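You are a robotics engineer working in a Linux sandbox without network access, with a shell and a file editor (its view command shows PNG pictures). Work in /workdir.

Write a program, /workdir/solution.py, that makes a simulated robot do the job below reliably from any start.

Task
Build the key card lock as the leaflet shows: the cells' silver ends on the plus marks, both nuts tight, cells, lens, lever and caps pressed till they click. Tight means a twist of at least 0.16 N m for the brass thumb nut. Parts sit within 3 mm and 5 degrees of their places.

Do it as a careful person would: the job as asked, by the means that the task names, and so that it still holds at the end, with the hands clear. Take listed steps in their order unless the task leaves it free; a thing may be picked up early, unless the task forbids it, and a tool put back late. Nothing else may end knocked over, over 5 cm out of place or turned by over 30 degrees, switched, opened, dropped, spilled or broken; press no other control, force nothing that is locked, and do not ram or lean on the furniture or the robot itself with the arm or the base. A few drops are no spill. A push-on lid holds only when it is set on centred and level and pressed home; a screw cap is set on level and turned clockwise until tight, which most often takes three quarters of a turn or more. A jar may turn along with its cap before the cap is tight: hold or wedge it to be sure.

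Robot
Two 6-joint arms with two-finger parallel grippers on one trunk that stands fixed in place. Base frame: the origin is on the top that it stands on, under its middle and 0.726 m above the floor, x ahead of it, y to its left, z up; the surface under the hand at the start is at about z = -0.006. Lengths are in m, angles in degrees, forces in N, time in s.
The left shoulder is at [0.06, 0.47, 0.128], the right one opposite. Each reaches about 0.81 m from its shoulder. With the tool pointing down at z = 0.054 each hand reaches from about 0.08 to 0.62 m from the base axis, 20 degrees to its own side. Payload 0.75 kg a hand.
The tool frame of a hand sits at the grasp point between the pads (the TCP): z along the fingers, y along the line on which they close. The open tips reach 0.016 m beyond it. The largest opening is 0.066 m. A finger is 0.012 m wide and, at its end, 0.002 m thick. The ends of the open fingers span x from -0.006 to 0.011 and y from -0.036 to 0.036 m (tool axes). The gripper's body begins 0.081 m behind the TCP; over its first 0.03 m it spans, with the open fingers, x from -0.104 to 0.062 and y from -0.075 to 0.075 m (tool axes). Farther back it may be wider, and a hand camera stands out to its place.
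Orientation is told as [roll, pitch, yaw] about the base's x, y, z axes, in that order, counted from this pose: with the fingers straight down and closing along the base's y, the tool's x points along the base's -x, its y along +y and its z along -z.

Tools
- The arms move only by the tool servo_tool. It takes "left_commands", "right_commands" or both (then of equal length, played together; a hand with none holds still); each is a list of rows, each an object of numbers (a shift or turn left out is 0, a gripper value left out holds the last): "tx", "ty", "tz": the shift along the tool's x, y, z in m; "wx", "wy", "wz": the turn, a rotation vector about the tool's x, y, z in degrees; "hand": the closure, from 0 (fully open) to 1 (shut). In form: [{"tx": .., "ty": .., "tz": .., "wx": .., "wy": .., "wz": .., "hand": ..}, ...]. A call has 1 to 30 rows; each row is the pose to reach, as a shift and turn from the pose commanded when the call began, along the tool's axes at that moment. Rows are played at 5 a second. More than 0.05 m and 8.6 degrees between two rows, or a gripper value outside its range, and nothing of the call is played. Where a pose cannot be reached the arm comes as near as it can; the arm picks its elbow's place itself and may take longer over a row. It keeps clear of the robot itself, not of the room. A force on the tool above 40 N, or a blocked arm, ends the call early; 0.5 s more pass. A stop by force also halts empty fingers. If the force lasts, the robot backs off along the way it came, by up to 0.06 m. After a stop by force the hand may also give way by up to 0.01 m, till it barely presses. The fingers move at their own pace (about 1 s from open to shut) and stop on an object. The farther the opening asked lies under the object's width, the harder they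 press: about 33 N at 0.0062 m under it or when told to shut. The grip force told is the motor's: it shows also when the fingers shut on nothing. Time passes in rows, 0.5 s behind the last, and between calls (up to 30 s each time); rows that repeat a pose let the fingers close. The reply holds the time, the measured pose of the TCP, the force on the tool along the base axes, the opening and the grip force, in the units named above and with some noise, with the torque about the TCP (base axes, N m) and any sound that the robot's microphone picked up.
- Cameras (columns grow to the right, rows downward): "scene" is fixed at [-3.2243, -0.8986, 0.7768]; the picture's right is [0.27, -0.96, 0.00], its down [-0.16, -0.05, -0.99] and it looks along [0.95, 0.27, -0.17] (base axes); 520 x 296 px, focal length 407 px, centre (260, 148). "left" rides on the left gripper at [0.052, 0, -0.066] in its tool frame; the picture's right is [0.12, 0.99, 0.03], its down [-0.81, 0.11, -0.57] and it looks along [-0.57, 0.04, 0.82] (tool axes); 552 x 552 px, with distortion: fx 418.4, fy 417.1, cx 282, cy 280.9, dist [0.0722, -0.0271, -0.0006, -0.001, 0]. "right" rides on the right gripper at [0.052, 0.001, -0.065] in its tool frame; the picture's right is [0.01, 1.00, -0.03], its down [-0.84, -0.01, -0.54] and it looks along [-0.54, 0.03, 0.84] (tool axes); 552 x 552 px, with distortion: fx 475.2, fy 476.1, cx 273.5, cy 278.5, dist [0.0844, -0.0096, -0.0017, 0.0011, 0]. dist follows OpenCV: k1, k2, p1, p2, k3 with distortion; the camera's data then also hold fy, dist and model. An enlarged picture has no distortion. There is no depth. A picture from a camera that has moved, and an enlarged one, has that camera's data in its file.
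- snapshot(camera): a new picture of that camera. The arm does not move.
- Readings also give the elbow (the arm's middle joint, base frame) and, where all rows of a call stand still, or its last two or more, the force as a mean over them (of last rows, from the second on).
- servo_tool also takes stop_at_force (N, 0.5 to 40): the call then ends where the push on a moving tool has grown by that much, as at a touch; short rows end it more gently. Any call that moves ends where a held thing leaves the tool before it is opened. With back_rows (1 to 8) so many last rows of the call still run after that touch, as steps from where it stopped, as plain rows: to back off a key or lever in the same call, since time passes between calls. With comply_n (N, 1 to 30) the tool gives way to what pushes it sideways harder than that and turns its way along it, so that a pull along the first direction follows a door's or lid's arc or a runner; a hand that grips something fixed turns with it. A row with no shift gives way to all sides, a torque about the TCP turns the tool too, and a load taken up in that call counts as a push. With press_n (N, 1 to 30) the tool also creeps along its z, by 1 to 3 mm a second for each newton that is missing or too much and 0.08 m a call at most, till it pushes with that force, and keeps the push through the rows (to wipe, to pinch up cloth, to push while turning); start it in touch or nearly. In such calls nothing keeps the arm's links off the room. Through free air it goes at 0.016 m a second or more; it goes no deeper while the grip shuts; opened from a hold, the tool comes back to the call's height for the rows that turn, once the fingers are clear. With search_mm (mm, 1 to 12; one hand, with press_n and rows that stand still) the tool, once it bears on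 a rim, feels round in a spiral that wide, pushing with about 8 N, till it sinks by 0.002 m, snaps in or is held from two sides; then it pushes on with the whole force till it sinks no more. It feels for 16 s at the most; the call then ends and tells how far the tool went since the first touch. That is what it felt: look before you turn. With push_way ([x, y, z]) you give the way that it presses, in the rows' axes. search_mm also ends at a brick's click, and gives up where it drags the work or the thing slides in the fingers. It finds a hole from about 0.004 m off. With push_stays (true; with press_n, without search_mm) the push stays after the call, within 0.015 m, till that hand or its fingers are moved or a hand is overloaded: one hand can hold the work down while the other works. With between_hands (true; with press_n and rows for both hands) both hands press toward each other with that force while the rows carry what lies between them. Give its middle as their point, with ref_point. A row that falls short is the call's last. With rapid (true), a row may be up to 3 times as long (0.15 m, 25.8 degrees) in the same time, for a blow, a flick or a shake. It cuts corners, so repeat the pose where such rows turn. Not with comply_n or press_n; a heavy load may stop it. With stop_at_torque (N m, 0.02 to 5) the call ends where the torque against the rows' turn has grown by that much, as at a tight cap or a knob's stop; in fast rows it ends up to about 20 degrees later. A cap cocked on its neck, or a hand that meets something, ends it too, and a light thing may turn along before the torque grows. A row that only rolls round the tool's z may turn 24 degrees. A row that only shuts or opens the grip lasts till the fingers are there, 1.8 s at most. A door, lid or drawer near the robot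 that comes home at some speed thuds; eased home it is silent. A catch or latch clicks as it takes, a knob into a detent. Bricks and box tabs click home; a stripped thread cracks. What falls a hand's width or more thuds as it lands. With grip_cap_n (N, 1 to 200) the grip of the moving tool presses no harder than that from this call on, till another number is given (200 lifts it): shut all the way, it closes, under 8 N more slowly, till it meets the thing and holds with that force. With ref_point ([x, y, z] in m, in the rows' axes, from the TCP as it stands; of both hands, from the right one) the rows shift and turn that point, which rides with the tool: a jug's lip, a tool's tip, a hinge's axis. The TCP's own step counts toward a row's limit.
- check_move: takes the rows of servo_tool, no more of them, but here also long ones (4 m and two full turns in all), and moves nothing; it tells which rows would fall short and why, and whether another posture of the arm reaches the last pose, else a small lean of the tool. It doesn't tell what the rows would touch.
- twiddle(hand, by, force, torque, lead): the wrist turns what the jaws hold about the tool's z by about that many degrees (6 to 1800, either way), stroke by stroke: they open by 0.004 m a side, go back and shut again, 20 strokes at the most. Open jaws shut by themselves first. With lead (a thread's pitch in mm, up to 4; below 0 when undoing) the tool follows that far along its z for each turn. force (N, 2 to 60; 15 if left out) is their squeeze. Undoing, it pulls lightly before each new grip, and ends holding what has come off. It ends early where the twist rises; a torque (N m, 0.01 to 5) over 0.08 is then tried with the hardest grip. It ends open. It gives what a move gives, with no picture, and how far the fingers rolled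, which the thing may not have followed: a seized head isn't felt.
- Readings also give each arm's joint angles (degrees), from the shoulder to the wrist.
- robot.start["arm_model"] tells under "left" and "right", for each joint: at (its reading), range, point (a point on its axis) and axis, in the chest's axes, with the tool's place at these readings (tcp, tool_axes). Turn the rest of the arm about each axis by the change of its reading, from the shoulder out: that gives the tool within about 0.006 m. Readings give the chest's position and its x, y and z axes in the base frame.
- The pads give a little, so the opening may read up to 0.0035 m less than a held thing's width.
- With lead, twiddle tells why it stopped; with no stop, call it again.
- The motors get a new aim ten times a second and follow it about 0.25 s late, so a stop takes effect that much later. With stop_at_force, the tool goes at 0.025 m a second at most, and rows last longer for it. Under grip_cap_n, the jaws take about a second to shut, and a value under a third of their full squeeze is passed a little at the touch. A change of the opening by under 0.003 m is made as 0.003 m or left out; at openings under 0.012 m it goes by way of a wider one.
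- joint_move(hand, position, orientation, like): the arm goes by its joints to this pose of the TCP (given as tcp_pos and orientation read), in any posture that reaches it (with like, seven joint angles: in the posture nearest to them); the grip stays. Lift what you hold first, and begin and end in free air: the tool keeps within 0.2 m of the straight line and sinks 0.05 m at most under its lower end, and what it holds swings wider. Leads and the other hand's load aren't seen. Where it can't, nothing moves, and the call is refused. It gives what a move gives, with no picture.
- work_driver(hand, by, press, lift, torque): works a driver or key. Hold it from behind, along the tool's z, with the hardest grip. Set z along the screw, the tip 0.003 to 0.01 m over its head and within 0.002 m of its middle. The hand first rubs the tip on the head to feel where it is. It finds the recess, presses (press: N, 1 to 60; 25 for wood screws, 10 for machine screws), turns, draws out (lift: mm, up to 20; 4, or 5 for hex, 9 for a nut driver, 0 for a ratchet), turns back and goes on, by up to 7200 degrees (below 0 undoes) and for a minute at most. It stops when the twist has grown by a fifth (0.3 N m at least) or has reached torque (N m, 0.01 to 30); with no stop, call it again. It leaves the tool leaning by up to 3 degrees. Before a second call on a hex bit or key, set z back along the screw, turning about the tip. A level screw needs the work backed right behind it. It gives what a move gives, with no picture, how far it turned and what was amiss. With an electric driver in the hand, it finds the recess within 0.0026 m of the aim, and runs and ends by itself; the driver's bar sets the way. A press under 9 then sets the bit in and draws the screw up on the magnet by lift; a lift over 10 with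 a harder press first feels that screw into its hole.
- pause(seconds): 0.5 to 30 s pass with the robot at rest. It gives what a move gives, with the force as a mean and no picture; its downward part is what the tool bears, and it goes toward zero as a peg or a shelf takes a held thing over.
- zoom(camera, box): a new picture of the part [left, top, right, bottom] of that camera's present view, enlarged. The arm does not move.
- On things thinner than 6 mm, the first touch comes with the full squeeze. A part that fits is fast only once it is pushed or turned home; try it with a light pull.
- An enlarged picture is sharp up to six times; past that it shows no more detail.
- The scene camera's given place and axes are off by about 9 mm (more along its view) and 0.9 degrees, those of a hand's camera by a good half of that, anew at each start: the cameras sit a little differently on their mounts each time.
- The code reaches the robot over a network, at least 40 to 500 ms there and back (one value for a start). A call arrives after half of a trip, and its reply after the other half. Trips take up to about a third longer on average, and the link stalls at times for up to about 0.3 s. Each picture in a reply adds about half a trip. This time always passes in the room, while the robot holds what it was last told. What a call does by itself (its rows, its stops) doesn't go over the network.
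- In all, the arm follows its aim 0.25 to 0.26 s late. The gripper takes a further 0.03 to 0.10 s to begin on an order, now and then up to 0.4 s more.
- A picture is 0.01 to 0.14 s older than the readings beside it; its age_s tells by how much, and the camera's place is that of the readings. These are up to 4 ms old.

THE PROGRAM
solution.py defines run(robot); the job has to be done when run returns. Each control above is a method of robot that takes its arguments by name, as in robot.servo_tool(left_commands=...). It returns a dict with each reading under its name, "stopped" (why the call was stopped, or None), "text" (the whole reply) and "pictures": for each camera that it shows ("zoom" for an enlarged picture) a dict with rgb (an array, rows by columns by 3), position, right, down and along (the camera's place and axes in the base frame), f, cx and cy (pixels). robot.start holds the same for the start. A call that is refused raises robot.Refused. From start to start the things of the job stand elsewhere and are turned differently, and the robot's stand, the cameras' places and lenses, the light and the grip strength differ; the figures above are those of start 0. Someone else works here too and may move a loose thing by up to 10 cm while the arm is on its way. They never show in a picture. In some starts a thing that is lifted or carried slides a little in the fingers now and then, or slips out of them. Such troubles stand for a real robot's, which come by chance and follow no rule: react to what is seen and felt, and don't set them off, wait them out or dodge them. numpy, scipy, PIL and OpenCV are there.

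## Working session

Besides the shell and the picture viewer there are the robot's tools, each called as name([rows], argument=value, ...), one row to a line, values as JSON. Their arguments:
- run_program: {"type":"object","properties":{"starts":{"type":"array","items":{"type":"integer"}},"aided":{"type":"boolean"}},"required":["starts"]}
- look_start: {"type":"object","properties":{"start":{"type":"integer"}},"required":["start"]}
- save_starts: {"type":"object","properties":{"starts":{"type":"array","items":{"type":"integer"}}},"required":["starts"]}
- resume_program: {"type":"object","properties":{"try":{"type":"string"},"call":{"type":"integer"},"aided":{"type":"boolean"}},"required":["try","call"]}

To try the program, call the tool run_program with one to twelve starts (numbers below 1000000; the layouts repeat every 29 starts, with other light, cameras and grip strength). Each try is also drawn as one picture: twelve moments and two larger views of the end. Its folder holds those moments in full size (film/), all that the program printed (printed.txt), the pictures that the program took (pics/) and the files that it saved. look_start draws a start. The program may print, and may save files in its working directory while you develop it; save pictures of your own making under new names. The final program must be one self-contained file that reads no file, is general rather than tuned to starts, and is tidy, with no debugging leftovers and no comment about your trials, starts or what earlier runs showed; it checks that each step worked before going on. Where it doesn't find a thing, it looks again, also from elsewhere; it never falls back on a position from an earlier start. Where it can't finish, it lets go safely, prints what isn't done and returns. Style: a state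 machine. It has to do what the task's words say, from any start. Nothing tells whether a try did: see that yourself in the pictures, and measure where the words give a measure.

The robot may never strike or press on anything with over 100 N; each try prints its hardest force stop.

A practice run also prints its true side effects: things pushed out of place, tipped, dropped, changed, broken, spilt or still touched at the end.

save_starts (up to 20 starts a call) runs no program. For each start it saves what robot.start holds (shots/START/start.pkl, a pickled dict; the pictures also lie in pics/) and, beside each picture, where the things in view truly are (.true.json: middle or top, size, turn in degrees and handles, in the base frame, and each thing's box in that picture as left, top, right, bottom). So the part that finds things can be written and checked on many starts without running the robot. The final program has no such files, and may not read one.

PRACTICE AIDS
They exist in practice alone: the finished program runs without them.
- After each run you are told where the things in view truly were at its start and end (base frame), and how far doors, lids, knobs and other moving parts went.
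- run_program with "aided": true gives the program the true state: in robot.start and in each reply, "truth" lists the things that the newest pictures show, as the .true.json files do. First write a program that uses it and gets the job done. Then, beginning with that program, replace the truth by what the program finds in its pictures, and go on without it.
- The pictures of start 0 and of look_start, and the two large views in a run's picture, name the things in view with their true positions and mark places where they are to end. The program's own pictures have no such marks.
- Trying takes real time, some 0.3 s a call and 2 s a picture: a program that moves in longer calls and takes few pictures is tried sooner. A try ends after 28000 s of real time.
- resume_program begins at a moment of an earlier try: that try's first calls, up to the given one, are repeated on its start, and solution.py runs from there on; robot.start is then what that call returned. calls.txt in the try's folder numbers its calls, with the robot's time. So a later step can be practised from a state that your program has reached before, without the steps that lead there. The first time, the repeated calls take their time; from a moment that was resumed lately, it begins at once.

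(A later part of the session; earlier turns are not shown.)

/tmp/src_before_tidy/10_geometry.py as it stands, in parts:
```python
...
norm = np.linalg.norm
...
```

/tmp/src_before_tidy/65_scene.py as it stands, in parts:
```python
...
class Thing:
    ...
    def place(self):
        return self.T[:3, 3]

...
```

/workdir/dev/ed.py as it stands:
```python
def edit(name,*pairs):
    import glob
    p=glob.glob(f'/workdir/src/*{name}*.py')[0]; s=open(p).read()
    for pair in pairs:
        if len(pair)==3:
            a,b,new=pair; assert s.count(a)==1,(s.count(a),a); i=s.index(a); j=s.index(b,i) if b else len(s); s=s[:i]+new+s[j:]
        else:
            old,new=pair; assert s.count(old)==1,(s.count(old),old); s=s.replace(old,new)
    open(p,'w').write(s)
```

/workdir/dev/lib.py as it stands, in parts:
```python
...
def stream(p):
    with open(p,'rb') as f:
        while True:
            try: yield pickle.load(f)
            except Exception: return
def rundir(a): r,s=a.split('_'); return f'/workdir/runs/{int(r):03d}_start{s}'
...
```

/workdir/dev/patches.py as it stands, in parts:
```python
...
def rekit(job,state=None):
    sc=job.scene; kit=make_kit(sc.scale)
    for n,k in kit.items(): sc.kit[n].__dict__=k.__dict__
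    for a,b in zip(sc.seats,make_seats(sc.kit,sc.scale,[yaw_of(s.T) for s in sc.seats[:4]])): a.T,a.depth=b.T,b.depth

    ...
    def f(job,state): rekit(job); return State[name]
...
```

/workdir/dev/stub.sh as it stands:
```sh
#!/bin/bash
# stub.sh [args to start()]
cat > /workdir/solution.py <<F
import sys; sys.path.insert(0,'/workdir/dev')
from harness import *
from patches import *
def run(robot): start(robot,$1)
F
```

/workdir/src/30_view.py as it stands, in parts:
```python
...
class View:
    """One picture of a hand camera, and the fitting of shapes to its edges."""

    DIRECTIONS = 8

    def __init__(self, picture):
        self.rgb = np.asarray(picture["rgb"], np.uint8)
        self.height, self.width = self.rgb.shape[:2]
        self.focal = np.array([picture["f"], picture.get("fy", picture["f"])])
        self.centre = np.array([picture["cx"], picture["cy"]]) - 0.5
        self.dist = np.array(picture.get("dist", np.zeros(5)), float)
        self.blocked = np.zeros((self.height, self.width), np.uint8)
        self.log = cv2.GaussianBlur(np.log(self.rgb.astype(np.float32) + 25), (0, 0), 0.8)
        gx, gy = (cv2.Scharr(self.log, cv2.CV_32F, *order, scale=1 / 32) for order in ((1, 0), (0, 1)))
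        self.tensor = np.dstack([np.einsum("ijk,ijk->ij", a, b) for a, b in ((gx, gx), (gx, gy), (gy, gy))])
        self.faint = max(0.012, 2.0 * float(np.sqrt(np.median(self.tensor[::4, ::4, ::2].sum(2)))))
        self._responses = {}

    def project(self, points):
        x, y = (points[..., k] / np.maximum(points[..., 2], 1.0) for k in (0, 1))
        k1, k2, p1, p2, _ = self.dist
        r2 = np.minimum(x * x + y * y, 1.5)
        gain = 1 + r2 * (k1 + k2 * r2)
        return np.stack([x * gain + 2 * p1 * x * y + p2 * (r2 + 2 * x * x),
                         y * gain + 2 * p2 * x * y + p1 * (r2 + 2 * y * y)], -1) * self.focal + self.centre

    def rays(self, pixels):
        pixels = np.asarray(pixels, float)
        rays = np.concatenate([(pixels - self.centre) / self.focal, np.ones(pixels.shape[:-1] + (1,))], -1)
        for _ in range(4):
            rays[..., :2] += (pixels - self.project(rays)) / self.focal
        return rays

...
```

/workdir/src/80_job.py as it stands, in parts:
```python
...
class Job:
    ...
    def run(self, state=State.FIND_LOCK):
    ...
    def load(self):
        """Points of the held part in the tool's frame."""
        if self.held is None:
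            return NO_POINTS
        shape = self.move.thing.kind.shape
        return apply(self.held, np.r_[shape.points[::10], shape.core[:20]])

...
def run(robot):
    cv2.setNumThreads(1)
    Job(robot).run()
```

```bash
cd /workdir/dev; cat t_survey.py; cat lib.py; cat ../src/65_scene.py
```

```text
from lib import *
import harness,lib
N={'orange lock cell':'cell','lever hub':'hub','lock motor':'motor','circuit board':'board','spring ring':'spring ring','reader coil':'coil','key cylinder':'key cylinder','wooden spindle holder':'holder','brass thumb nut':'nut','door lever':'lever','keyhole cap':'keyhole cap','reader lens':'lens','lever cap':'lever cap','lock cover':'cover','square spindle':'spindle'}
cv2.setNumThreads(1)
if sys.argv[1]=='old':
    import inspect,textwrap
    exec(textwrap.dedent(inspect.getsource(View.edges)).replace('0.96','2'),lib.__dict__); View.edges=lib.edges
for a in sys.argv[2:]:
    n0=min(k for k in (int(os.path.basename(f)[:-4]) for f in glob.glob(rundir(a)+'/st/*.pkl')) if k>0); job=jobat(a,n0); sc=job.scene
    sc.things=sc.named('cover'); TT={}
    for n,arm,v in views(a,job,lambda n:n>48):
        if n>n0: break
        sc.scan(v); TT.update({(t['name'],*np.round(t['centre'],2)):t for t in v.truth})
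    left=list(sc.things); msg=[]; sure=0
    for t in TT.values():
        c=np.array(t['centre'])*1e3
        if t['name'] not in N: continue
        m=[x for x in left if norm(apply(x.T,np.mean(x.kind.shape.bounds,0))-c)<18 and x.kind.name==N[t['name']]]
        if m: left.remove(m[0]); sure+=m[0].sure
        else: msg.append(f"MISS {t['name']}")
    print(a,'sure',sure,*msg,'| extra',[(x.kind.name,round(float(x.score),2)) for x in left],flush=True)
import glob,sys,pickle,time,json,os
def note(*a): pass
for _f in sorted(glob.glob('/workdir/src/*.py')):
    exec(compile(open(_f).read(),_f,'exec'))
Shape.slot=0
np.set_printoptions(precision=2,suppress=True,linewidth=200)
def campose(p):
    u,_,v=np.linalg.svd(np.array([p['right'],p['down'],p['along']]).T); return pose(u@v,np.array(p['position'])*1e3)
def draw(v,items,zoom=1,label='',crop=None):
    im=cv2.resize(v.rgb[...,::-1],None,fx=zoom,fy=zoom,interpolation=cv2.INTER_CUBIC)
    for it,col in zip(items,itertools.cycle([(0,255,0),(255,0,255),(0,255,255),(255,255,0)])):
        _,P=v.edges(*it)
        for u,w in (v.project(apply(it[1],P))+.5)*zoom: im[int(w),int(u)]=col
    if crop is not None:
        u,w,r=crop; im=cv2.getRectSubPix(im,(int(2*r*zoom),)*2,(float(round(u*zoom))+.5,float(round(w*zoom))+.5))
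    im=np.ascontiguousarray(im[::-1,::-1]); cv2.putText(im,label,(3,14),0,.5,(0,255,255),1)
    return im
def sheet(ims,cols,out='/workdir/view/a.png',size=None):
    if size: ims=[cv2.resize(i,(size,size),interpolation=cv2.INTER_AREA) for i in ims]
    ims=list(ims)
    while len(ims)%cols: ims.append(ims[0]*0)
    cv2.imwrite(out,np.vstack([np.hstack(ims[i:i+cols]) for i in range(0,len(ims),cols)]))
def bundle(build,par,obs,fixed=(),radii=(8,6,4,3,3),psig=1.5,verbose=True):
    """obs: list of dict(v=View,T=pose,sigma=,prior=). Refines par in place."""
    names=[n for n in par if n not in fixed]; p0=dict(par)
    for radius in radii:
        S=build(par); Ss=[]
        for n in names:
            for e in (1e-4,-1e-4):
                s=build({**par,n:par[n]+e})
                if len(s.points)==len(S.points): break
            Ss.append((s,e))
        D=[]
        for o in obs:
            v=o['v'] if 'v' in o else View(o['pic']); T=o['T']
            if 'mask' in o: v.blocked=o['mask']
            idx,P=v.edges(S,T)
            if len(idx)<12: continue
            px,nn=v.normals(T,P,S.tangents[idx]); wh,st=v.peaks(px,nn,radius); J=v.jacobian(T,P,nn); eye=inv(T)[:3,3]
            K=np.array([np.sum((s.outline(eye)[idx]-P)/e*J[:,:3],1) for s,e in Ss]).T
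            D.append([o,wh,st,J,K,np.zeros(6)])
        dp=np.zeros(len(names))
        for width in np.geomspace(radius/2,max(radius/6,.7),6):
            H=np.eye(len(names))/psig**2; g=-np.array([par[n]-p0[n] for n in names])/psig**2; keep=[]
            for d in D:
                o,wh,st,J,K,m=d
                vote=st*np.exp(-.5*((wh-(J@m+K@dp)[:,None])/width)**2); tot=vote.sum(1); tg=(vote*wh).sum(1)/(tot+1e-9); w=tot/(tot+.3)/(1+width)**2
                o['score']=vote.max(1).mean()
                W=np.diag(o['sigma']**-2.); A=np.linalg.inv((J.T*w)@J+W); B=(J.T*w)@K; a=J.T@(w*tg)-W@twist_of(inv(o.get('prior',o['T']))@o['T'])
                H+=(K.T*w)@K-B.T@A@B; g+=K.T@(w*tg)-B.T@A@a; keep.append((A,B,a))
            dp=np.linalg.solve(H,g)
            for d,(A,B,a) in zip(D,keep): d[5]=A@(a-B@dp)
        for d in D: d[0]['T']=d[0]['T']@step(d[5])
        for n,x in zip(names,dp): par[n]+=x
    sd=dict(zip(names,np.sqrt(np.diag(np.linalg.inv(H)))))
    if verbose: print('score %.3f'%np.mean([o.get('score',0) for o in obs]),', '.join(f"{n}={par[n]:.2f}"+('?' if sd.get(n,0)>.15 else '') for n in par))
class _R: pass
def loadrun(d):
    log,vals,start=pickle.load(open(f'{d}/log.pkl','rb')); r=_R(); r.start=start
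    A={h:Arm(r,h) for h in('left','right')}; cal=Calibration(list(A.values()),pose(rot(Z*vals[37]),vals[34:37])); cal.values=vals; cal.use(vals)
    def view(e,margin=5):
        v=View({**e['pic'],'rgb':cv2.imdecode(e['pic']['rgb'],1)}); v.q,v.gap=e['q'],e['gap']; v.limbs=A[e['h']].upper_arm(v.q); A[e['h']].register(v,margin); return v
    return log,A,cal,view
def overlay(v,sc,zoom=1,label='',crop=None):
    items=[]
    for S,T in sc.solids():
        if not len(S.points):
            s=Shape(4)
            for f,lo,hi in S.boxes: s.join(Shape(4).box(lo[0],hi[0],lo[1],hi[1],lo[2],hi[2]),inv(f))
            for f,r,b,z0,z1 in S.tubes: s.tube(r,z0,z1,at=inv(f))
            S=s
        items.append((S,inv(v.camera)@T))
    return draw(v,items,zoom,label,crop)
def scene13(d,scan=True):
    log,A,cal,view=loadrun(d); sc=Scene(cal.lock,cal.scale,[0]*4)
    V=[view(e) for e in log if e['tag']=='survey']; Lf=[view(e) for e in log if e['tag']=='leaflet']; Ov=[view(e) for e in log if e['tag']=='over']
    ok=sc.find_leaflet(Lf+Ov+V),any(sc.find_cover(v,cal.lock@shift(y=140),130) for v in Ov+Lf)
    sc.find_cartons(V)
    for v in V*scan: sc.scan(v)
    return sc,V,A,log
def stream(p):
    with open(p,'rb') as f:
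        while True:
            try: yield pickle.load(f)
            except Exception: return
def rundir(a): r,s=a.split('_'); return f'/workdir/runs/{int(r):03d}_start{s}'
def jobat(a,n=10**6):
    import harness
    d=rundir(a); m=max(k for k in (int(os.path.basename(f)[:-4]) for f in glob.glob(d+'/st/*.pkl')) if k<=n)
    return pickle.load(open(f'{d}/st/{m}.pkl','rb'))[1]
def views(a,job,want=lambda n:True):
    for n,name,k,x in stream(rundir(a)+'/rec.pkl'):
        if isinstance(x,str): continue
        if name!='snapshot': last=x; continue
        if not want(n): continue
        for b in job.arms: b.take(last)
        arm=job.arms[k['camera']=='right']; p=x['pictures'][arm.name]; v=View({**p,'rgb':cv2.imdecode(p['rgb'],1)}); v.q,v.gap=arm.q,arm.gap; o=job.arms[arm.side>0]; v.limbs=np.r_[arm.upper_arm(arm.q),o.upper_arm(o.q),o.balls(o.q,o.gap)]; arm.register(v); v.truth=x.get('truth')
        yield n,arm,v
def motions(a):
    job=jobat(a); aim={}
    for n,name,k,x in stream(rundir(a)+'/rec.pkl'):
        if isinstance(x,str) or name not in('servo_tool','joint_move'): continue
        h=k.get('hand') or list(k)[0][:-9]; arm=job.arms[h=='right']; q0=arm.q; arm.take(x); a0=aim.get(h)
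        if name=='joint_move': aim[h]=pose(Rotation.from_euler('xyz',k['orientation'],degrees=True).as_matrix()@DOWN,np.array(k['position'])*1e3); continue
        TT=[a0]+[a0@step(np.array([r[c] for c in('tx','ty','tz','wx','wy','wz')])*spread(1e3,1e3,1,1)) for r in k[h+'_commands']]; aim[h]=TT[-1]
        yield n,arm,q0,np.array([arm.solve(T) for T in TT]),x
# ---------------------------------------------------------------- the scene

GLARE = np.array([0.15, -0.1])
PLAUSIBLE = 0.42


@dataclass(eq=False)
class Thing:
    """Something loose, with a merit and a pose for each kind that it may be. Perched, it may lie anyhow."""
    T: np.ndarray
    kind: Kind = None
    guesses: dict = field(default_factory=dict)
    examined: bool = False
    perched: bool = False

    @property
    def place(self):
        return self.T[:3, 3]

    @property
    def grips(self):
        return self.kind.grips + self.kind.odd_grips * self.perched

    @property
    def score(self):
        return self.guesses[self.kind][0]

    @property
    def sure(self):
        others = [score for kind, (score, _) in self.guesses.items() if kind is not self.kind]
        return self.score > max(others, default=0.46) + 0.14

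    @property
    def weight(self):
        return (self.score - 0.35) * np.sqrt(len(self.kind.shape.points))

    def displaces(self, other, eye):
        """Whether the other thing lies inside this one, or is doubtful and hidden behind it."""
        back, shape = inv(self.T), self.kind.shape
        core = apply(back @ other.T, other.kind.shape.core)
        return (norm(self.place - other.place) < 9 or (shape.distance(core) < 0).mean() > 0.12
                or not other.sure and shape.hides(core, apply(back, eye), 3).mean() > 0.5)


class Scene:
    """What is known of the table and of everything on it."""

    def __init__(self, lock, scale, bay_turns):
        self.lock, self.scale = lock, scale
        self.table = lock[2, 3] + TABLE_Z * scale
        self.body = lock_shape(bay_turns).scaled(scale)
        self.kit = make_kit(scale)
        self.seats = make_seats(self.kit, scale, bay_turns)
        self.fixtures = [(stand_shape(), np.eye(4)), (walls_shape(), lock)]
        self.cartons, self.things = [], []

    def assembly(self, without=None):
        """The lock and the parts in it, as (shape, pose) pairs."""
        return [(self.body, self.lock)] + [(seat.kind.shape, self.lock @ seat.found)
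                                           for seat in self.seats if seat.found is not None and seat is not without]

    def built(self, without=None):
        """The same as one shape in the lock's frame."""
        whole = Shape()
        for shape, T in self.assembly(without):
            whole.join(shape, inv(self.lock) @ T)
        return whole

    def solids(self, without=None):
        loose = [(thing.kind.shape, thing.T) for thing in self.things if thing is not without]
        return self.fixtures + self.cartons + self.assembly() + loose

    def near(self, points, reach, without=None):
        """The solids that may lie within reach of the points, each with the points in its frame and a mask of them."""
        for shape, T in self.solids(without):
            local, (low, high) = apply(inv(T), points), shape.bounds
            close = np.maximum(low - local, local - high).max(1) < reach
            if close.any():
                yield shape, T, local, close

    def clearance(self, balls, without=None, enough=40.0):
        """How far the balls keep from everything but the table."""
        least = enough
        for shape, _, local, close in self.near(balls[:, :3], balls[:, 3] + enough, without):
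            least = min(least, (shape.distance(local[close]) - balls[close, 3]).min())
        return least

    def room(self, points, reach, without=None):
        """How far each point is from the nearest solid, up to the reach."""
        room = np.full(len(points), float(reach))
        for shape, _, local, close in self.near(points, reach, without):
            room[close] = np.minimum(room[close], shape.distance(local[close]))
        return room

    def inland(self, points):
        """How far within the table's edges the points are."""
        local = apply(inv(self.lock), points)[..., :2]
        return np.minimum(local - TABLE_EDGES[0], TABLE_EDGES[1] - local).min(-1)

    def screens(self, view, point, reach, without=None):
        """The solids that may hide something within reach of the point."""
        return [found[:2] for found in self.near(np.linspace(point, view.camera[:3, 3], 20), reach, without)]

    # Recognising things.

    def off_colour(self, view, kind, T):
        """A penalty for a colour that neither is the kind's nor comes from glare on it."""
        a = np.linspace(0, TURN, 60)
        around = T[:3, 3] + np.c_[np.cos(a), np.sin(a), 0 * a] * np.tile([35, 50, 70], 20)[:, None]
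        table = view.colours(around[view.sees(around)])
        if len(table) < 4 or kind.name == "cell" and self.reversed(view, T):
            return 0.4
        blue = table[:, 1] - table[:, 0]
        own = view.colours(apply(T, kind.shape.core if kind.patch is None else kind.patch))
        colour = np.median(own, 0) - np.median(table[blue >= np.median(blue)], 0)
        hue, seen = kind.colour[:2] - GLARE, np.maximum(colour[:2], -0.8) - GLARE
        strength = np.clip(seen @ hue / (hue @ hue + 1e-6), 0.45, 1.3)
        brighter = colour[2] - kind.colour[2]
        blemish = 0 if kind.patch is None else own[2, 2] - own[:, 2].mean()
        misses = (norm(seen - strength * hue) / (0.06 + 0.1 * norm(hue)), brighter / (0.5 if brighter > 0 else 0.3),
                  blemish / 0.12)
        return min(0.02 * norm(misses) ** 2, 0.35)

    def reversed(self, view, T):
        """Whether a cell at this pose has its silver end where the orange one should be."""
        orange = self.kit["cell"].patch
        ends = [np.median(view.colours(apply(T, end)), 0) for end in (orange, -orange)]
        return (ends[0] - ends[1]) @ (1, -1, 0) < 0

    def merit(self, view, kind, score, T, screens):
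        """How likely it is that a part is there, from its edges' score, its colour and how much of it is in sight."""
        in_sight = view.sees(apply(T, kind.shape.core), screens).mean()
        return 0.3 + (score + 0.35 - kind.clarity - self.off_colour(view, kind, T)) * in_sight ** 2

    def judge(self, view, point, kinds, earlier=()):
        """The merit and pose of each kind, as it would lie over this point of the table or as guessed earlier."""
        screens, sigma, guesses = self.screens(view, point, 25), spread(5, 1.5, 0.5, 10), {}
        for kind in kinds:
            yaws = kind.yaws((8 if kind.name == "lever" else 15) * DEG)
            poses = [pose(rot(Z * yaw), (*point[:2], self.table)) @ rest for yaw in yaws for rest in kind.rests]
            reach = (10 + kind.shape.bounds[1][:2].max()) * view.focal[0] / norm(point - view.camera[:3, 3])
            found = view.find(kind.shape, poses, reach, sigma, keep=min(6, 2 * len(poses)))
            if kind in earlier:
                found.append(view.track(kind.shape, earlier[kind][1], level(earlier[kind][1]), sigma, screens, 30))
            if max(map(first, found)) < kind.clarity - 0.4:
                continue
            _, T = max(((self.merit(view, kind, score, T, screens), T) for score, T in found), key=first)
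            turns = [turn(Z * yaw, T[:3, 3]) @ T for yaw in (yaws if T[2, 2] > 0.9 else [0])]
            starts = [T] + sorted(turns[1:], key=lambda T: view.agreement(kind.shape, T))[-2:]
            tried = [view.track(kind.shape, T, level(T), sigma, screens) for T in starts]
            guesses[kind] = max(((self.merit(view, kind, score, T, screens), T) for score, T in tried), key=first)
        return {kind: guess for kind, guess in guesses.items() if guess[0] > PLAUSIBLE}

    def spots(self, view):
        """Places on the table where the picture has edges of all directions that nothing known accounts for."""
        cell = 6
        pixels = np.dstack(np.meshgrid(*(np.arange(cell // 2, size, cell) for size in (view.width, view.height))))
        rays, eye = view.rays(pixels) @ view.camera[:3, :3].T, view.camera[:3, 3]
        points = eye + rays * (self.table + 6 - eye[2]) / np.minimum(rays[..., 2:], -0.05)
        free = (self.inland(points) > 0) & (norm(points - eye, axis=-1) < min(520, 2.1 * (eye[2] - self.table)))
        free[free] = view.sees(points[free] - 5 * Z, self.solids(), grow=5)
        blur = 8 * view.focal[0] / (eye[2] - self.table) / cell
        corner = view.corners(free, blur)
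        peak = (corner == cv2.dilate(corner, np.ones((int(3 * blur) | 1,) * 2))) & (corner > 0.03) & free
        return points[peak][np.argsort(-corner[peak])][:14]

    def wanted(self):
        """The kinds of the things that should lie on the table, each as often as it is there."""
        return [seat.kind for seat in self.seats if seat.found is None] + [self.kit["holder"]]

    def certain(self, thing):
        """Whether the thing is sure, and there are no more such things than there should be."""
        alike = sum(other.sure for other in self.things if other.kind is thing.kind)
        return thing.sure and alike <= self.wanted().count(thing.kind)

    def scan(self, view, focus=None, wary=False):
        """Brings the loose things up to date with a picture. The thing in focus is judged afresh;
        if wary, nothing is taken for certain."""
        kinds = [kind for kind in dict.fromkeys(self.wanted()) if kind.scattered]
        for thing in list(self.things):
            if thing.kind.scattered and not thing.perched and thing in self.things:
                self.revisit(view, thing, kinds, thing is focus, wary)
        for point in self.spots(view):
            apart = all(norm((thing.place - point)[:2]) > 16 for thing in self.things)
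            if apart and view.sees(point[None], self.solids(), grow=6)[0]:
                self.add(view, Thing(shift(*point), None, self.judge(view, point, kinds)))
        self.name_things()
        self.find_spindle(view)

    def revisit(self, view, thing, kinds, afresh, wary):
        """Judges a thing again if it is doubtful, and forgets it if it is gone."""
        shape, screens = thing.kind.shape, self.screens(view, thing.place, 40, thing)
        in_view = (norm(thing.place - view.camera[:3, 3]) < 480 and view.sees(apply(thing.T, shape.corners)).all()
                   and view.sees(apply(thing.T, shape.core), screens).mean() >= 0.95)
        if not (in_view or afresh):
            return
        score, _ = view.track(shape, thing.T, level(thing.T), spread(3, 1, 0.5, 5), screens, 8 + 8 * afresh)
        gone = score < thing.kind.clarity - 0.3
        if self.certain(thing) and not (afresh or gone or wary):
            return
        self.things.remove(thing)
        guesses = self.judge(view, self.anchor(thing), kinds, thing.guesses)
        to_beat = thing.score if thing.kind in guesses else min(thing.score, 0.58)
        if gone or afresh and (guesses or not thing.sure) or any(score > to_beat for score, _ in guesses.values()):
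            thing.guesses = guesses
        self.add(view, thing)

    def refine_neighbours(self, view, focus):
        """Notes more exactly where the things next to the one in focus lie."""
        for thing in self.things:
            if thing is not focus and thing.kind.scattered and norm(thing.place - focus.place) < 60:
                shape, screens = thing.kind.shape, self.screens(view, thing.place, 40, thing)
                score, T = view.track(shape, thing.T, level(thing.T), spread(4, 1.5, 0.5, 5), screens, 40)
                if score > thing.kind.clarity - 0.2 and view.sees(apply(T, shape.core), screens).mean() > 0.5:
                    thing.T, thing.guesses[thing.kind] = T, (thing.score, T)

    @staticmethod
    def anchor(thing):
        return apply(thing.T, 18 * Z * (thing.kind.name == "lever"))

    def add(self, view, thing):
        """Notes a thing, unless it is of no kind or a likelier one takes up its room."""
        if not thing.guesses:
            return
        thing.kind = max(thing.guesses, key=lambda kind: thing.guesses[kind][0])
        thing.T = thing.guesses[thing.kind][1]
        rivals = [other for other in self.things if other.kind.scattered and thing.displaces(other, view.camera[:3, 3])]
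        if all(thing.weight > other.weight for other in rivals):
            self.things = [other for other in self.things if other not in rivals] + [thing]

    def name_things(self):
        """Shares the wanted kinds out among the things, so that they fit best."""
        wanted = self.wanted()
        gain = np.array([[thing.guesses[kind][0] - PLAUSIBLE if kind in thing.guesses else 0 for kind in wanted]
                         for thing in self.things]).reshape(-1, len(wanted))
        for row, column in zip(*linear_sum_assignment(gain, maximize=True)):
            if gain[row, column] > 0:
                thing = self.things[row]
                thing.kind, thing.T = wanted[column], thing.guesses[wanted[column]][1]

    def named(self, name):
        return sorted((thing for thing in self.things if thing.kind.name == name), key=lambda thing: -thing.score)

    def expect(self, kind, T, perched=False):
        self.things.append(Thing(T, kind, {kind: (0.7, T)}, True, perched))

    def put(self, kind, score, T):
        """Notes where the only thing of its kind is."""
        thing = next(iter(self.named(kind.name)), None)
        if thing is None:
            self.things.append(thing := Thing(T, kind))
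        thing.T, thing.guesses = T, {kind: (score, T)}

    def find_spindle(self, view):
        """Looks for the spindle in its holder; once it is known to be there, only from close by."""
        kind, holders = self.kit["spindle"], self.named("holder")
        if kind.scattered or kind not in self.wanted():
            return
        self.things = [thing for thing in self.things if thing.kind is not kind or thing.perched
                       or any(norm(holder.place - thing.place) < 12 for holder in holders)]
        for holder in holders:
            T, known = shift(*holder.place + 4 * self.scale * Z), self.named("spindle")
            far = norm(holder.place - view.camera[:3, 3])
            if view.sees(apply(T, kind.shape.corners)).all() and (
                    not known or far < 250 and norm(holder.place - known[0].place) < 12):
                screens, sigma = [(holder.kind.shape, holder.T)], spread(0.7, 1, 1.5, 10)
                tried = [view.track(kind.shape, T @ turn(Z * a * DEG), T, sigma, screens) for a in range(0, 90, 15)]
                score, T = max(tried, key=first)
                if score > 0.35:
                    self.put(kind, score + 0.1, T)

    def find_cover(self, views, near, reach):
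        """Looks for the cover within reach pixels of a pose, lying either way round."""
        kind, screens, found = self.kit["cover"], self.assembly()[:1], []
        poses = [pose(rot(Z * (yaw_of(near) + a * DEG)), (*near[:2, 3], self.table)) for a in range(-39, 40, 3)]
        for view in views:
            for _, rough in view.find(kind.shape, poses, reach, spread(20, 2, 0.5, 5), cell=8, keep=5):
                for T in (rough, rough @ turn(Z * np.pi)):
                    score, T = view.track(kind.shape, T, T, spread(3, 1, 0.4, 2), screens)
                    found.append((self.merit(view, kind, score, T, screens), T))
        score, T = max(found, key=first)
        note("cover", np.array(sorted(map(first, found))))
        if score > PLAUSIBLE:
            self.put(kind, score, T)

    def find_leaflet(self, views):
        """Notes the leaflet, which stands behind the lock, at the size and pose that the views agree on best."""
        poses = [self.lock @ pose(rot(Z * a * DEG), (0, 225, TABLE_Z * self.scale + 2)) for a in range(-27, 28, 3)]
        points, found = apply(poses[9], leaflet_shape().points), []
        views = sorted(views, key=lambda view: -view.sees(points).sum())[:6]
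        for view in views[:3]:
            rough = [view.find(leaflet_shape().scaled(size), poses, 130, spread(30, 3, 1, 5), cell=8, keep=2)[0]
                     for size in (0.98, 1.03, 1.08)]
            T = max(rough, key=first)[1]
            T = pose(rot(Z * yaw_of(T)), (*T[:2, 3], poses[0][2, 3]))
            for size in np.arange(0.94, 1.13, 0.015):
                shape = leaflet_shape().scaled(size)
                _, fitted = view.find(shape, [T], 24, spread(15, 0.5, 0.3, 3), keep=1)[0]
                found.append((np.mean([other.agreement(shape, fitted) for other in views[:4]]), shape, fitted))
        note("leaflet", max(found, key=first)[0], max(found, key=first)[2][:3, 3])
        self.fixtures[2:] = [max(found, key=first)[1:]]

    def find_cartons(self, views):
        """Boxes round the wide places that look brown, in all views, both on the table and at a carton's height."""
        cell, top = 4, self.table + 58
        x, y = np.arange(-680, 680, cell), np.arange(-100, 460, cell)
        mask = np.ones((len(y), len(x)), np.uint8)
        for z in (self.table + 4, top):
            points = apply(self.lock, np.stack(np.meshgrid(x, y, [z - self.lock[2, 3]]), -1).reshape(-1, 3))
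            seen, brown = np.zeros((2, len(points)))
            for view in views:
                shown = view.sees(points, self.fixtures)
                red, blue, bright = view.colours(points[shown]).T
                seen[shown] += 1
                brown[shown] += red - blue > (np.where(bright > 5.2, 0.2, 0.38) if z == top else 0.03)
            mask &= (brown > (0.7 if z == top else 0.55) * seen - (z < top) * 0.1).reshape(mask.shape)
        mask = cv2.morphologyEx(mask, cv2.MORPH_CLOSE, np.ones((3, 3))) & (self.inland(points) > -8).reshape(mask.shape)
        mask = cv2.morphologyEx(mask, cv2.MORPH_OPEN, cv2.getStructuringElement(cv2.MORPH_ELLIPSE, (19, 19)))
        self.cartons = []
        for outline in cv2.findContours(mask, cv2.RETR_EXTERNAL, cv2.CHAIN_APPROX_SIMPLE)[0]:
            (u, v), sides, angle = cv2.minAreaRect(outline)
            a, b = np.array(sides) * cell / 2 + 2
            T = pose(rot(Z * angle * DEG), (x[0] + cell * u, y[0] + cell * v, top - self.lock[2, 3]))
            self.cartons.append((Shape().box(-a, a, -b, b, -58, 8), self.lock @ T))
```

```bash
cd /workdir/dev; cat t_smoke.py; ls ../shots | head -40 | tr '\n' ' '; grep -n "\.log\b\|\.tensor\|\.rgb\|\.faint" ../src/*.py; tail -1 ../runs/046_start14*/printed.txt; cat ../src/67_stray.py
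```

```text
from lib import *
from patches import *
a='21_101'; n0=min(k for k in (int(os.path.basename(f)[:-4]) for f in glob.glob(rundir(a)+'/st/*.pkl')) if k>0); job=jobat(a,n0); sc=job.scene; rekit(job)
sc.fixtures.insert(1,(walls_shape(),sc.lock)); V=[v for n,_,v in views(a,job,lambda n:45<n<=n0)]
sc.find_cartons(V); print([(T[:2,3],S.bounds[1]) for S,T in sc.cartons]); sc.scan(V[3])
for th in sc.named('cell'):
    t0=time.time(); m=plan_move(sc,job.arms,th,sc.seats[3],14); print(th.place,m.cost,m.seat is not None,180-tilt_of(m.source.T@m.grip.T)/DEG,time.time()-t0)
print(len(plan_route(sc,m.arm,m.arm.reach(shift(z=55)@m.source.T@m.grip.T),np.zeros((0,3)))))
0 1 10 11 12 13 14 15 16 17 18 19 2 20 21 22 23 24 25 26 27 28 29 3 30 31 32 33 34 35 36 37 38 39 4 5 6 7 8 9 ../src/30_view.py:18:        self.rgb = np.asarray(picture["rgb"], np.uint8)
../src/30_view.py:19:        self.height, self.width = self.rgb.shape[:2]
../src/30_view.py:24:        self.log = cv2.GaussianBlur(np.log(self.rgb.astype(np.float32) + 25), (0, 0), 0.8)
../src/30_view.py:25:        gx, gy = (cv2.Scharr(self.log, cv2.CV_32F, *order, scale=1 / 32) for order in ((1, 0), (0, 1)))
../src/30_view.py:26:        self.tensor = np.dstack([np.einsum("ijk,ijk->ij", a, b) for a, b in ((gx, gx), (gx, gy), (gy, gy))])
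../src/30_view.py:27:        self.faint = max(0.012, 2.0 * float(np.sqrt(np.median(self.tensor[::4, ::4, ::2].sum(2)))))
../src/30_view.py:74:        xx, xy, yy = np.moveaxis(cv2.remap(self.tensor, at, None, cv2.INTER_CUBIC), -1, 0)
../src/30_view.py:81:        peak = (here > before) & (here >= after) & (here > 0.6 * self.faint) & free
../src/30_view.py:82:        strength = peak * aligned ** 4 * here ** 2 / (here ** 2 + (1.5 * self.faint) ** 2)
../src/30_view.py:123:            xx, xy, yy = np.moveaxis(cv2.resize(self.tensor, None, fx=0.5, fy=0.5, interpolation=cv2.INTER_AREA), -1, 0)
../src/30_view.py:130:                response = free * np.square(aligned) * across / (across + (2 * self.faint) ** 2)
../src/30_view.py:163:        energy = self.tensor[..., :1] + self.tensor[..., 2:]
../src/30_view.py:164:        sharp = cv2.resize(self.tensor * energy / (energy ** 2 + (3 * self.faint) ** 4), free.shape[::-1],
../src/30_view.py:202:        r, g, b = self.sample(self.log, points).T
class Hunt:
    """The search, in pictures from several sides, for a part that may lie anyhow and on anything near a point."""

    def __init__(self, scene, views, seat, point):
        self.scene, self.views, self.seat, self.point = scene, views, seat, point
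        self.kind, self.shape = seat.kind, seat.kind.shape
        self.size = norm(self.shape.points - self.shape.middle, axis=1).max()
        self.screens = [found[:2] for found in scene.near(point[None], 200)]

    def height(self, points):
        """How far the points are from the table and from everything on it."""
        return np.minimum(self.scene.room(points, 30), points[:, 2] - self.scene.table)

    def borne(self, points, reach):
        """Which points have something within reach below them on which a part could stay."""
        borne = points[:, 2] - reach < self.scene.table
        for shape, T, local, close in self.scene.near(points, reach):
            if shape is not self.scene.fixtures[-1][0]:
                borne[close] |= shape.hides(local[close], local[close] - reach * T[2, :3], grow=1.0)
        return borne

    def unexplained(self, view):
        """A map of the corners in a picture that no known edges account for."""
        free = 1 - view.blocked[1::3, 1::3]
        for shape, T in view.local(self.screens):
            for pixel in view.project(apply(T, view.edges(shape, T)[1])):
                cv2.circle(free, (pixel // 3).astype(int).tolist(), 1, 0, -1)
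        return view.corners(free, 2.5 * view.focal[0] / norm(self.point - view.camera[:3, 3]))

    def places(self):
        """The likeliest places for the part's middle."""
        scene = self.scene
        points = lattice((*self.point[:2], scene.table + 50), (120, 120, 44), 4)
        points = points[self.borne(points, 15) & (scene.inland(points) > 0)]
        points = points[self.height(points) > 3]
        seen = np.array([view.sees(points, self.screens) for view in self.views])
        found = np.sqrt([np.abs(view.sample(self.unexplained(view), points)) for view in self.views])
        worth = (found * seen).sum(0) / np.maximum(seen.sum(0), 2.5)
        worth *= 1 + 0.4 * np.exp(-np.square(norm((points - self.point)[:, :2], axis=1) / 50))
        for _ in range(6):
            if worth.max(initial=0) > 0.45:
                point = points[np.argmax(worth)]
                note("   place", point, worth.max())
                worth[norm(points - point, axis=1) < 25] = 0
                yield point

    def guesses(self, place):
        """Rough poses near a place, each with how well it matches all pictures together."""
        shape, cell = self.shape, 4 if self.size < 40 else 12
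        points = lattice(place, np.full(3, min(8 + 0.6 * self.size, 60)), 0.4 * cell)
        points = np.vstack([place, points[(self.height(points) > 2) & self.borne(points, self.size + 12)]])
        if self.kind.name == "cover":
            angles = lattice((yaw_of(self.scene.lock) / DEG / 4, 0, 0), (7, 1, 12), 1) * (4, 7, 15)
            turns = Rotation.from_euler("ZYX", angles, degrees=True).as_matrix()
        else:
            turns = attitudes(max(300, int(2400 * self.kind.period / TURN)))
        poses = np.array([pose(R, place - R @ shape.middle) for R in turns])
        seen = np.array([view.sees(points + 3 * Z, self.screens) for view in self.views])
        shares, slides, maps = seen / np.maximum(seen.sum(0), 2.5), [], []
        for view in self.views:
            slide = np.round((view.pixels(points) - view.pixels(place)) / cell).astype(int).clip(-30, 30)
            span = np.abs(slide).max()
            slides.append((slide + span) @ (1, 2 * span + 1))
            maps.append(view.matches(shape, inv(view.camera) @ poses, span, cell, most=80))
        for T, *matches in zip(poses, *maps):
            total = sum(share * match.take(slide) for share, match, slide in zip(shares, matches, slides))
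            yield total.max(), shift(*points[np.argmax(total)] - place) @ T

    def homes(self):
        """The poses of a part that has dropped into its seat, or back into its holder."""
        scene, seat = self.scene, self.seat
        poses = [shift(z=z) @ scene.lock @ seat.T for z in np.arange(0, seat.depth + 2, 5)]
        if self.kind.name == "spindle":
            poses += [pose(rot(Z * yaw), holder.place + 4 * Z)
                      for holder in scene.named("holder") for yaw in self.kind.yaws(15 * DEG)]
        return [T for T in poses if norm((T[:3, 3] - self.point)[:2]) < 60]

    def refine(self, T, rounds):
        """Fits a pose to all pictures together; returns its merit, the pose, and how many edges it accounts for."""
        scene, shape = self.scene, self.shape
        for slack in rounds:
            covariance = leeway(T, T @ shift(*shape.middle), slack * spread(1, 1, 3, 3))
            stiffness, reach = np.linalg.inv(covariance), slack * (2.5 + self.size / 15)
            fits = [view.fit(shape, inv(view.camera) @ T, covariance, reach,
                             view.local(scene.screens(view, apply(T, shape.middle), self.size))) for view in self.views]
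            pulls = [(fit.information + stiffness) @ twist_of(inv(T) @ view.camera @ fit.T)
                     for view, fit in zip(self.views, fits)]
            T = T @ step(np.linalg.solve(stiffness + sum(fit.information for fit in fits), sum(pulls)))
        counts, scores = np.transpose([(fit.count, fit.score) for fit in fits])
        points = apply(T, shape.points)
        play = max(1, self.size / 50)
        unborne = (0.02 * excess(abs(np.percentile(self.height(points), 1)), 2 * play, play)
                   + 0.2 * ~self.borne(points, 6 * play).any())
        tinge = 0.6 * max(np.median([scene.off_colour(view, self.kind, T) for view in self.views]) - 0.07, 0)
        merit = counts @ scores / (counts.sum() + 0.15 * len(shape.points)) - unborne - tinge
        return merit, T, counts @ (scores - 0.15 - unborne - tinge)

    def align(self, T):
        """Shifts each camera by the little that its place may be off, so that all pictures agree on this pose."""
        middle = apply(T, self.shape.middle)
        for view in self.views:
            screens = self.scene.screens(view, middle, self.size)
            score, own = view.track(self.shape, T, shift(*middle), spread(1, 1, 1, 1), screens, 14)
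            if score > 0.4:
                view.camera = shift(*middle - apply(own, self.shape.middle)) @ view.camera

    def slotted(self, T):
        """How much the pictures speak for, or against, the part's slot being where this pose has it."""
        face = apply(T, [self.shape.slot * Z])
        return sum(max(unit(view.camera[:3, 3] - face[0]) @ T[:3, 2] - 0.25, 0) * view.sees(face, self.screens)[0]
                   * (-1 if view.slot_angle(T, self.shape.slot) is None else 4) for view in self.views)

    def best(self, places):
        """The merit and pose of what looks most like the part near these places."""
        middle, starts = self.shape.middle, self.homes()
        for place in places:
            starts += [T for _, T in sorted(self.guesses(place), key=first)[-16:]]
        if not starts:
            return 0.0, None
        found = sorted((self.refine(T, (3, 1)) for T in starts), key=first)[-6:]
        self.align(found[-1][1])
        merit, T, _ = best = max((self.refine(T, (2, 1, 0.3)) for _, T, _ in found), key=first)
        if merit < 0.2:
            return merit, T
        turns = [turn(flip * X, middle) @ turn(yaw * Z) for flip in (0, np.pi) for yaw in self.kind.yaws(18 * DEG)]
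        turns += [turn(np.pi * X, middle + z * Z) for z in (-3, 3)]
        turns += [turn(np.pi / 2 * a, middle) for a in (X, Y, -X, -Y)]
        found = [best] + [self.refine(T @ other, (3, 1, 1, 0.3)) for other in turns]
        _, T, _ = max((other for other in found if other[0] > 0.7 * merit), key=operator.itemgetter(2))
        if self.shape.slot:
            T = max(T, self.kind.overturned(T), key=self.slotted)
        note("   hunted", merit, tilt_of(T) / DEG, T[:3, 3])
        return max(map(first, found)), T

tail: option used in invalid context -- 1
```

```bash
cd /workdir/dev; cat > t_replay.py <<'E'
"""Replays a recorded run's replies; prints peak memory and the longest computations between calls."""
from lib import *
import harness,lib,resource,traceback
from patches import rekit
cv2.setNumThreads(1)
a=sys.argv[1]; n0=int(sys.argv[2]) if len(sys.argv)>2 else 0; n1=int(sys.argv[3]) if len(sys.argv)>3 else 10**6
class Refused(Exception): pass
class End(BaseException): pass
class Fake:
    Refused=Refused
    def __init__(s): s.it=(e for e in stream(rundir(a)+'/rec.pkl') if e[0]>n0); s.t=time.process_time(); s.gaps=[]; s.dev=0
    def __getattr__(s,name):
        def call(**k):
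            e=next(s.it,None); st=[f.name for f in traceback.extract_stack()]
            s.gaps.append((round(time.process_time()-s.t,1),e and e[0],st[2],resource.getrusage(0).ru_maxrss//1024))
            if e is None or e[1]!=name or e[0]>n1: raise End
            if 'position' in k and norm(np.subtract(k['position'],e[2]['position']))>.003: raise End
            x=e[3]
            if isinstance(x,str): s.t=time.process_time(); raise Refused(x)
            for p in x.get('pictures',{}).values(): p['rgb']=cv2.imdecode(p['rgb'],1)
            s.t=time.process_time(); return x
        return call
state,job=pickle.load(open(f'{rundir(a)}/st/{n0}.pkl','rb')); job.robot=f=Fake()
if job.scene: rekit(job)
for arm in job.arms: arm.robot=f
print('rss at start',resource.getrusage(0).ru_maxrss//1024)
try: job.run(state)
except End: pass
print('ended at',f.gaps[-1],'cpu',round(time.process_time())); print(sorted(f.gaps,reverse=True)[:8])
print([(t.kind.name,*t.place[:2].round(1).tolist(),round(float(t.score),3)) for t in job.scene.things][:6])
E
python t_replay.py 46_141 0 100; for f in ../runs/046_start14*/printed.txt ../runs/047*/printed.txt; do tail -n 1 $f; done
```

```text
rss at start 96
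ended at (0.1, 93, 'survey', 425) cpu 23
[(4.8, 9, 'calibrate', 129), (4.3, 6, 'find_lock', 120), (1.1, 33, 'calibrate', 210), (1.1, 13, 'calibrate', 148), (0.9, 48, 'survey', 265), (0.9, 35, 'calibrate', 221), (0.9, 15, 'calibrate', 156), (0.7, 43, 'calibrate', 257)]
[]
sim 1940 real 1957 cpu 242
sim 1424 real 1584 cpu 200
sim 1509 real 1720 cpu 207
sim 1616 real 1816 cpu 221
sim 1701 real 1879 cpu 257
sim 1512 real 1671 cpu 205
sim 1655 real 1792 cpu 198
sim 1705 real 1883 cpu 261
sim 1722 real 2888 cpu 1282
sim 2020 real 2543 cpu 662
sim 2389 real 2960 cpu 860
sim 450 real 616 cpu 166
sim 2350 real 2420 cpu 483
sim 2558 real 2892 cpu 706
```

```bash
cd /workdir/dev; python t_replay.py 47_150 0 130; cat > e.py <<'E'
from ed import *
edit('30_view',("""        self.log = cv2.GaussianBlur(np.log(self.rgb.astype(np.float32) + 25), (0, 0), 0.8)
        gx, gy = (cv2.Scharr(self.log, cv2.CV_32F, *order, scale=1 / 32) for order in ((1, 0), (0, 1)))
        self.tensor = np.dstack([np.einsum("ijk,ijk->ij", a, b) for a, b in ((gx, gx), (gx, gy), (gy, gy))])
""",""),
("""        self._responses = {}

""","""        self._responses = {}

    @property
    @functools.lru_cache(KEPT)
    def log(self):
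        \"\"\"The smoothed logarithms of the colours; being large, they are kept for the latest pictures only.\"\"\"
        return cv2.GaussianBlur(np.log(self.rgb.astype(np.float32) + 25), (0, 0), 0.8)

    @property
    @functools.lru_cache(KEPT)
    def tensor(self):
        \"\"\"The products xx, xy and yy of their gradients.\"\"\"
        gx, gy = (cv2.Scharr(self.log, cv2.CV_32F, *order, scale=1 / 32) for order in ((1, 0), (0, 1)))
        return np.dstack([np.einsum("ijk,ijk->ij", a, b) for a, b in ((gx, gx), (gx, gy), (gy, gy))])

"""),
("    DIRECTIONS = 8\n","    DIRECTIONS, KEPT = 8, 6\n"))
E
python e.py; python t_replay.py 47_150 0 130
```

```text
rss at start 97
pick: the cell has moved
ended at (0.0, 123, 'push', 452) cpu 71
[(44.4, 95, 'inspect', 452), (4.5, 9, 'calibrate', 131), (4.5, 6, 'find_lock', 120), (2.5, 105, 'pick', 452), (1.1, 33, 'calibrate', 211), (1.0, 35, 'calibrate', 220), (1.0, 13, 'calibrate', 148), (0.9, 97, 'pick', 452)]
[('cover', 440.4, 10.1, 0.808), ('coil', 131.3, -36.1, 0.654), ('nut', 91.5, -294.6, 0.73), ('cell', 119.1, -235.4, 0.702), ('lens', 78.5, -139.7, 0.641), ('cell', 81.4, 61.5, 0.61)]
rss at start 97
pick: the cell has moved
ended at (0.0, 123, 'push', 226) cpu 71
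[(44.1, 95, 'inspect', 226), (4.5, 9, 'calibrate', 130), (4.5, 6, 'find_lock', 120), (2.5, 105, 'pick', 226), (1.1, 33, 'calibrate', 184), (1.0, 48, 'survey', 195), (1.0, 35, 'calibrate', 188), (1.0, 13, 'calibrate', 147)]
[('cover', 440.4, 10.1, 0.808), ('coil', 131.3, -36.1, 0.654), ('nut', 91.5, -294.6, 0.73), ('cell', 119.1, -235.4, 0.702), ('lens', 78.5, -139.7, 0.641), ('cell', 81.4, 61.5, 0.61)]
```

```bash
cd /workdir/runs; for f in 03[5-9]*/log.txt 04[0-7]*/log.txt; do awk -v f=$f '/^LINE_UP lever @/{on=1} /^CHOOSE/{on=0} on&&/^PRESS/{p=1} on&&/askew/{a=a" "$2} on&&/  push/{pf=$2} on&&/  press/{a=a" |"$2} on&&/sits lever/{s=$0} END{if(s)print substr(f,1,12),"push",pf,(p?"PRESS":""),a,s}' $f; done | cut -c1-230
```

```text
035_start117 push 19.28     sits lever 0.66 [0.88 0.04 0.36] [-0.14 -0. 0.76] True
035_start120 push 12.96 PRESS  2.24 -0.88 |4 |8   sits lever 0.59 [-0.84 0.41 -0.35] [-0.05 0.54 -1.03] True
035_start124 push 4.67 PRESS  -0.72 |4 |8 |15   sits lever 0.63 [-0.24 0.32 -0.6 ] [-0.16 -0.03 -0.97] True
035_start125 push 27.71     sits lever 0.52 [-2.09 0.43 0.29] [-0.62 0.45 -2.55] True
035_start126 push 27.71 PRESS  -0.27 |4 |8 |15   sits lever 0.67 [-1.94 0.33 -0.31] [0.47 0.11 -2.82] True
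035_start127 push 27.71 PRESS  -1.42 -2.73 -1.75 -2.36 |4 |8 |15   sits lever 0.39 [-0.1 -0.22 0.72] [0.28 0.17 -0.97] True
035_start128 push 12.96     sits lever 0.61 [-0.58 0.07 -1.14] [0.71 0.25 -0.75] True
036_start127 push 8.22     sits lever 0.69 [0.52 -0.01 0.74] [-0.41 -0.03 0.6 ] True
038_start125 push 27.71     sits lever 0.60 [-0.31 0.63 0.31] [-0.33 0.42 -0.6 ] True
039_start129 push 12.96     sits lever 0.65 [0.31 0.4 0.24] [-0.29 -0.23 0.23] True
039_start130 push 12.96     sits lever 0.71 [0.28 0.37 0.03] [0.22 -0.03 0.14] True
039_start132 push 19.28     sits lever 0.66 [1.53 0.37 -0.25] [0.87 -0.04 1.69] True
039_start133 push 12.96     sits lever 0.58 [0.98 0.59 -0.08] [0.59 -0.01 1.2 ] True
039_start134 push 12.96     sits lever 0.61 [1.12 0.03 -0.36] [0.58 -0.53 1.34] True
039_start136 push 19.28     sits lever 0.67 [1.21 0.56 0.2 ] [-0.17 0.35 1.21] True
046_start141 push 8.22     sits lever 0.62 [0.58 0.38 -0.27] [0.38 0.38 0.88] True
046_start142 push 12.96     sits lever 0.60 [-0.31 0.27 -0.75] [0.23 0.76 -0.44] True
046_start143 push 19.28     sits lever 0.68 [0.29 0.34 0.22] [0.39 0.21 0.29] True
046_start144 push 12.96 PRESS  |2 1.03 -0.10 |5 0.45 |8 0.10 |11   sits lever 0.79 [-0.02 0.05 0.66] [0.09 0.04 -0.03] True
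046_start145 push 19.28     sits lever 0.55 [1.21 0.63 -0.77] [0.17 -0.03 1.9 ] True
046_start146 push 19.28     sits lever 0.60 [0.52 0.69 0.14] [0.6 0.01 0.66] True
046_start147 push 19.28     sits lever 0.66 [0.81 0.36 -0.23] [0.48 -0.72 0.43] True
046_start148 push 4.67     sits lever 0.66 [-0.31 0.46 -0.36] [-0.28 0.39 -0.02] True
047_start150 push 27.71 PRESS  |2 5.00 1.95 -0.21 |5 0.24 |8 -0.37 |11 0.03 |15   sits lever 0.58 [-0.45 0.39 -1.26] [-0.23 0.27 -0.35] True
047_start151 push 12.96     sits lever 0.67 [0.92 0.29 0.61] [-0.23 -0.75 0.79] True
047_start153 push 8.22     sits lever 0.67 [0.62 0.54 -0.03] [-0.07 0.34 0.7 ] True
047_start154 push 8.22     sits lever 0.55 [0.72 0.42 0.03] [0.27 0.43 0.86] True
```

```bash
cd /workdir/dev; ./stub.sh "stop=lambda s,j:j.effort.setbacks>8 or j.effort.searches>1"; cat ../solution.py; cat digest.py
```

```text
import sys; sys.path.insert(0,'/workdir/dev')
from harness import *
from patches import *
def run(robot): start(robot,stop=lambda s,j:j.effort.setbacks>8 or j.effort.searches>1)
import sys,glob,re,collections
for r in sys.argv[1:]:
    for f in sorted(glob.glob(f'/workdir/runs/{int(r):03d}_*/log.txt')):
        ev=[]; st=None; cnt=collections.Counter(); prev=None
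        for l in open(f):
            m=re.match(r'([A-Z_]+) (.*) @(\d+)',l)
            if m:
                prev,st=st,m
                if m[1] in('SEARCH','HUNT','SET_DOWN','PRESS','REGRIP') or prev and (prev[1],m[1]) in(('PUSH','LINE_UP'),('CHECK','CHECK'),('CHECK','TIGHTEN')):
                    key=f'{m[1].lower()} {m[2]}'
                    if not cnt[key]: ev.append((key,m[3]))
                    cnt[key]+=1
            elif l.startswith('SETBACK'): ev.append(('!'+st[1].lower()+': '+re.sub(r'the |stopped \(.*?\): |; the comm.*','',l[8:].strip())[:60],st[3]))
            elif 'SOUND' in l and re.search('thud|crack',l): ev.append(('!'+l.strip()[:50],st[3]))
            elif 'Traceback' in l: ev.append(('!CRASH',st[3]))
            elif l.startswith('   route') and float(l.split()[2])<-3: ev.append((f'route{float(l.split()[2]):.0f}',st[3]))
            elif l.startswith('  sits'):
                x=[float(a) for a in re.findall(r'-?\d+\.\d*',l)]; a,b=(sum(v*v for v in x[i:i+3])**.5 for i in(1,4))
                if x[0]<.4 or a>2.3 or b>3.5: ev.append((f'sits {st[2]} {x[0]} {a:.1f}mm {b:.1f}deg',st[3]))
        print(f.split('/')[3][9:],st[1],st[2],'|','; '.join(f"{k}{' x%d'%cnt[k] if cnt[k]>1 else ''} @{n}" for k,n in ev))
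```

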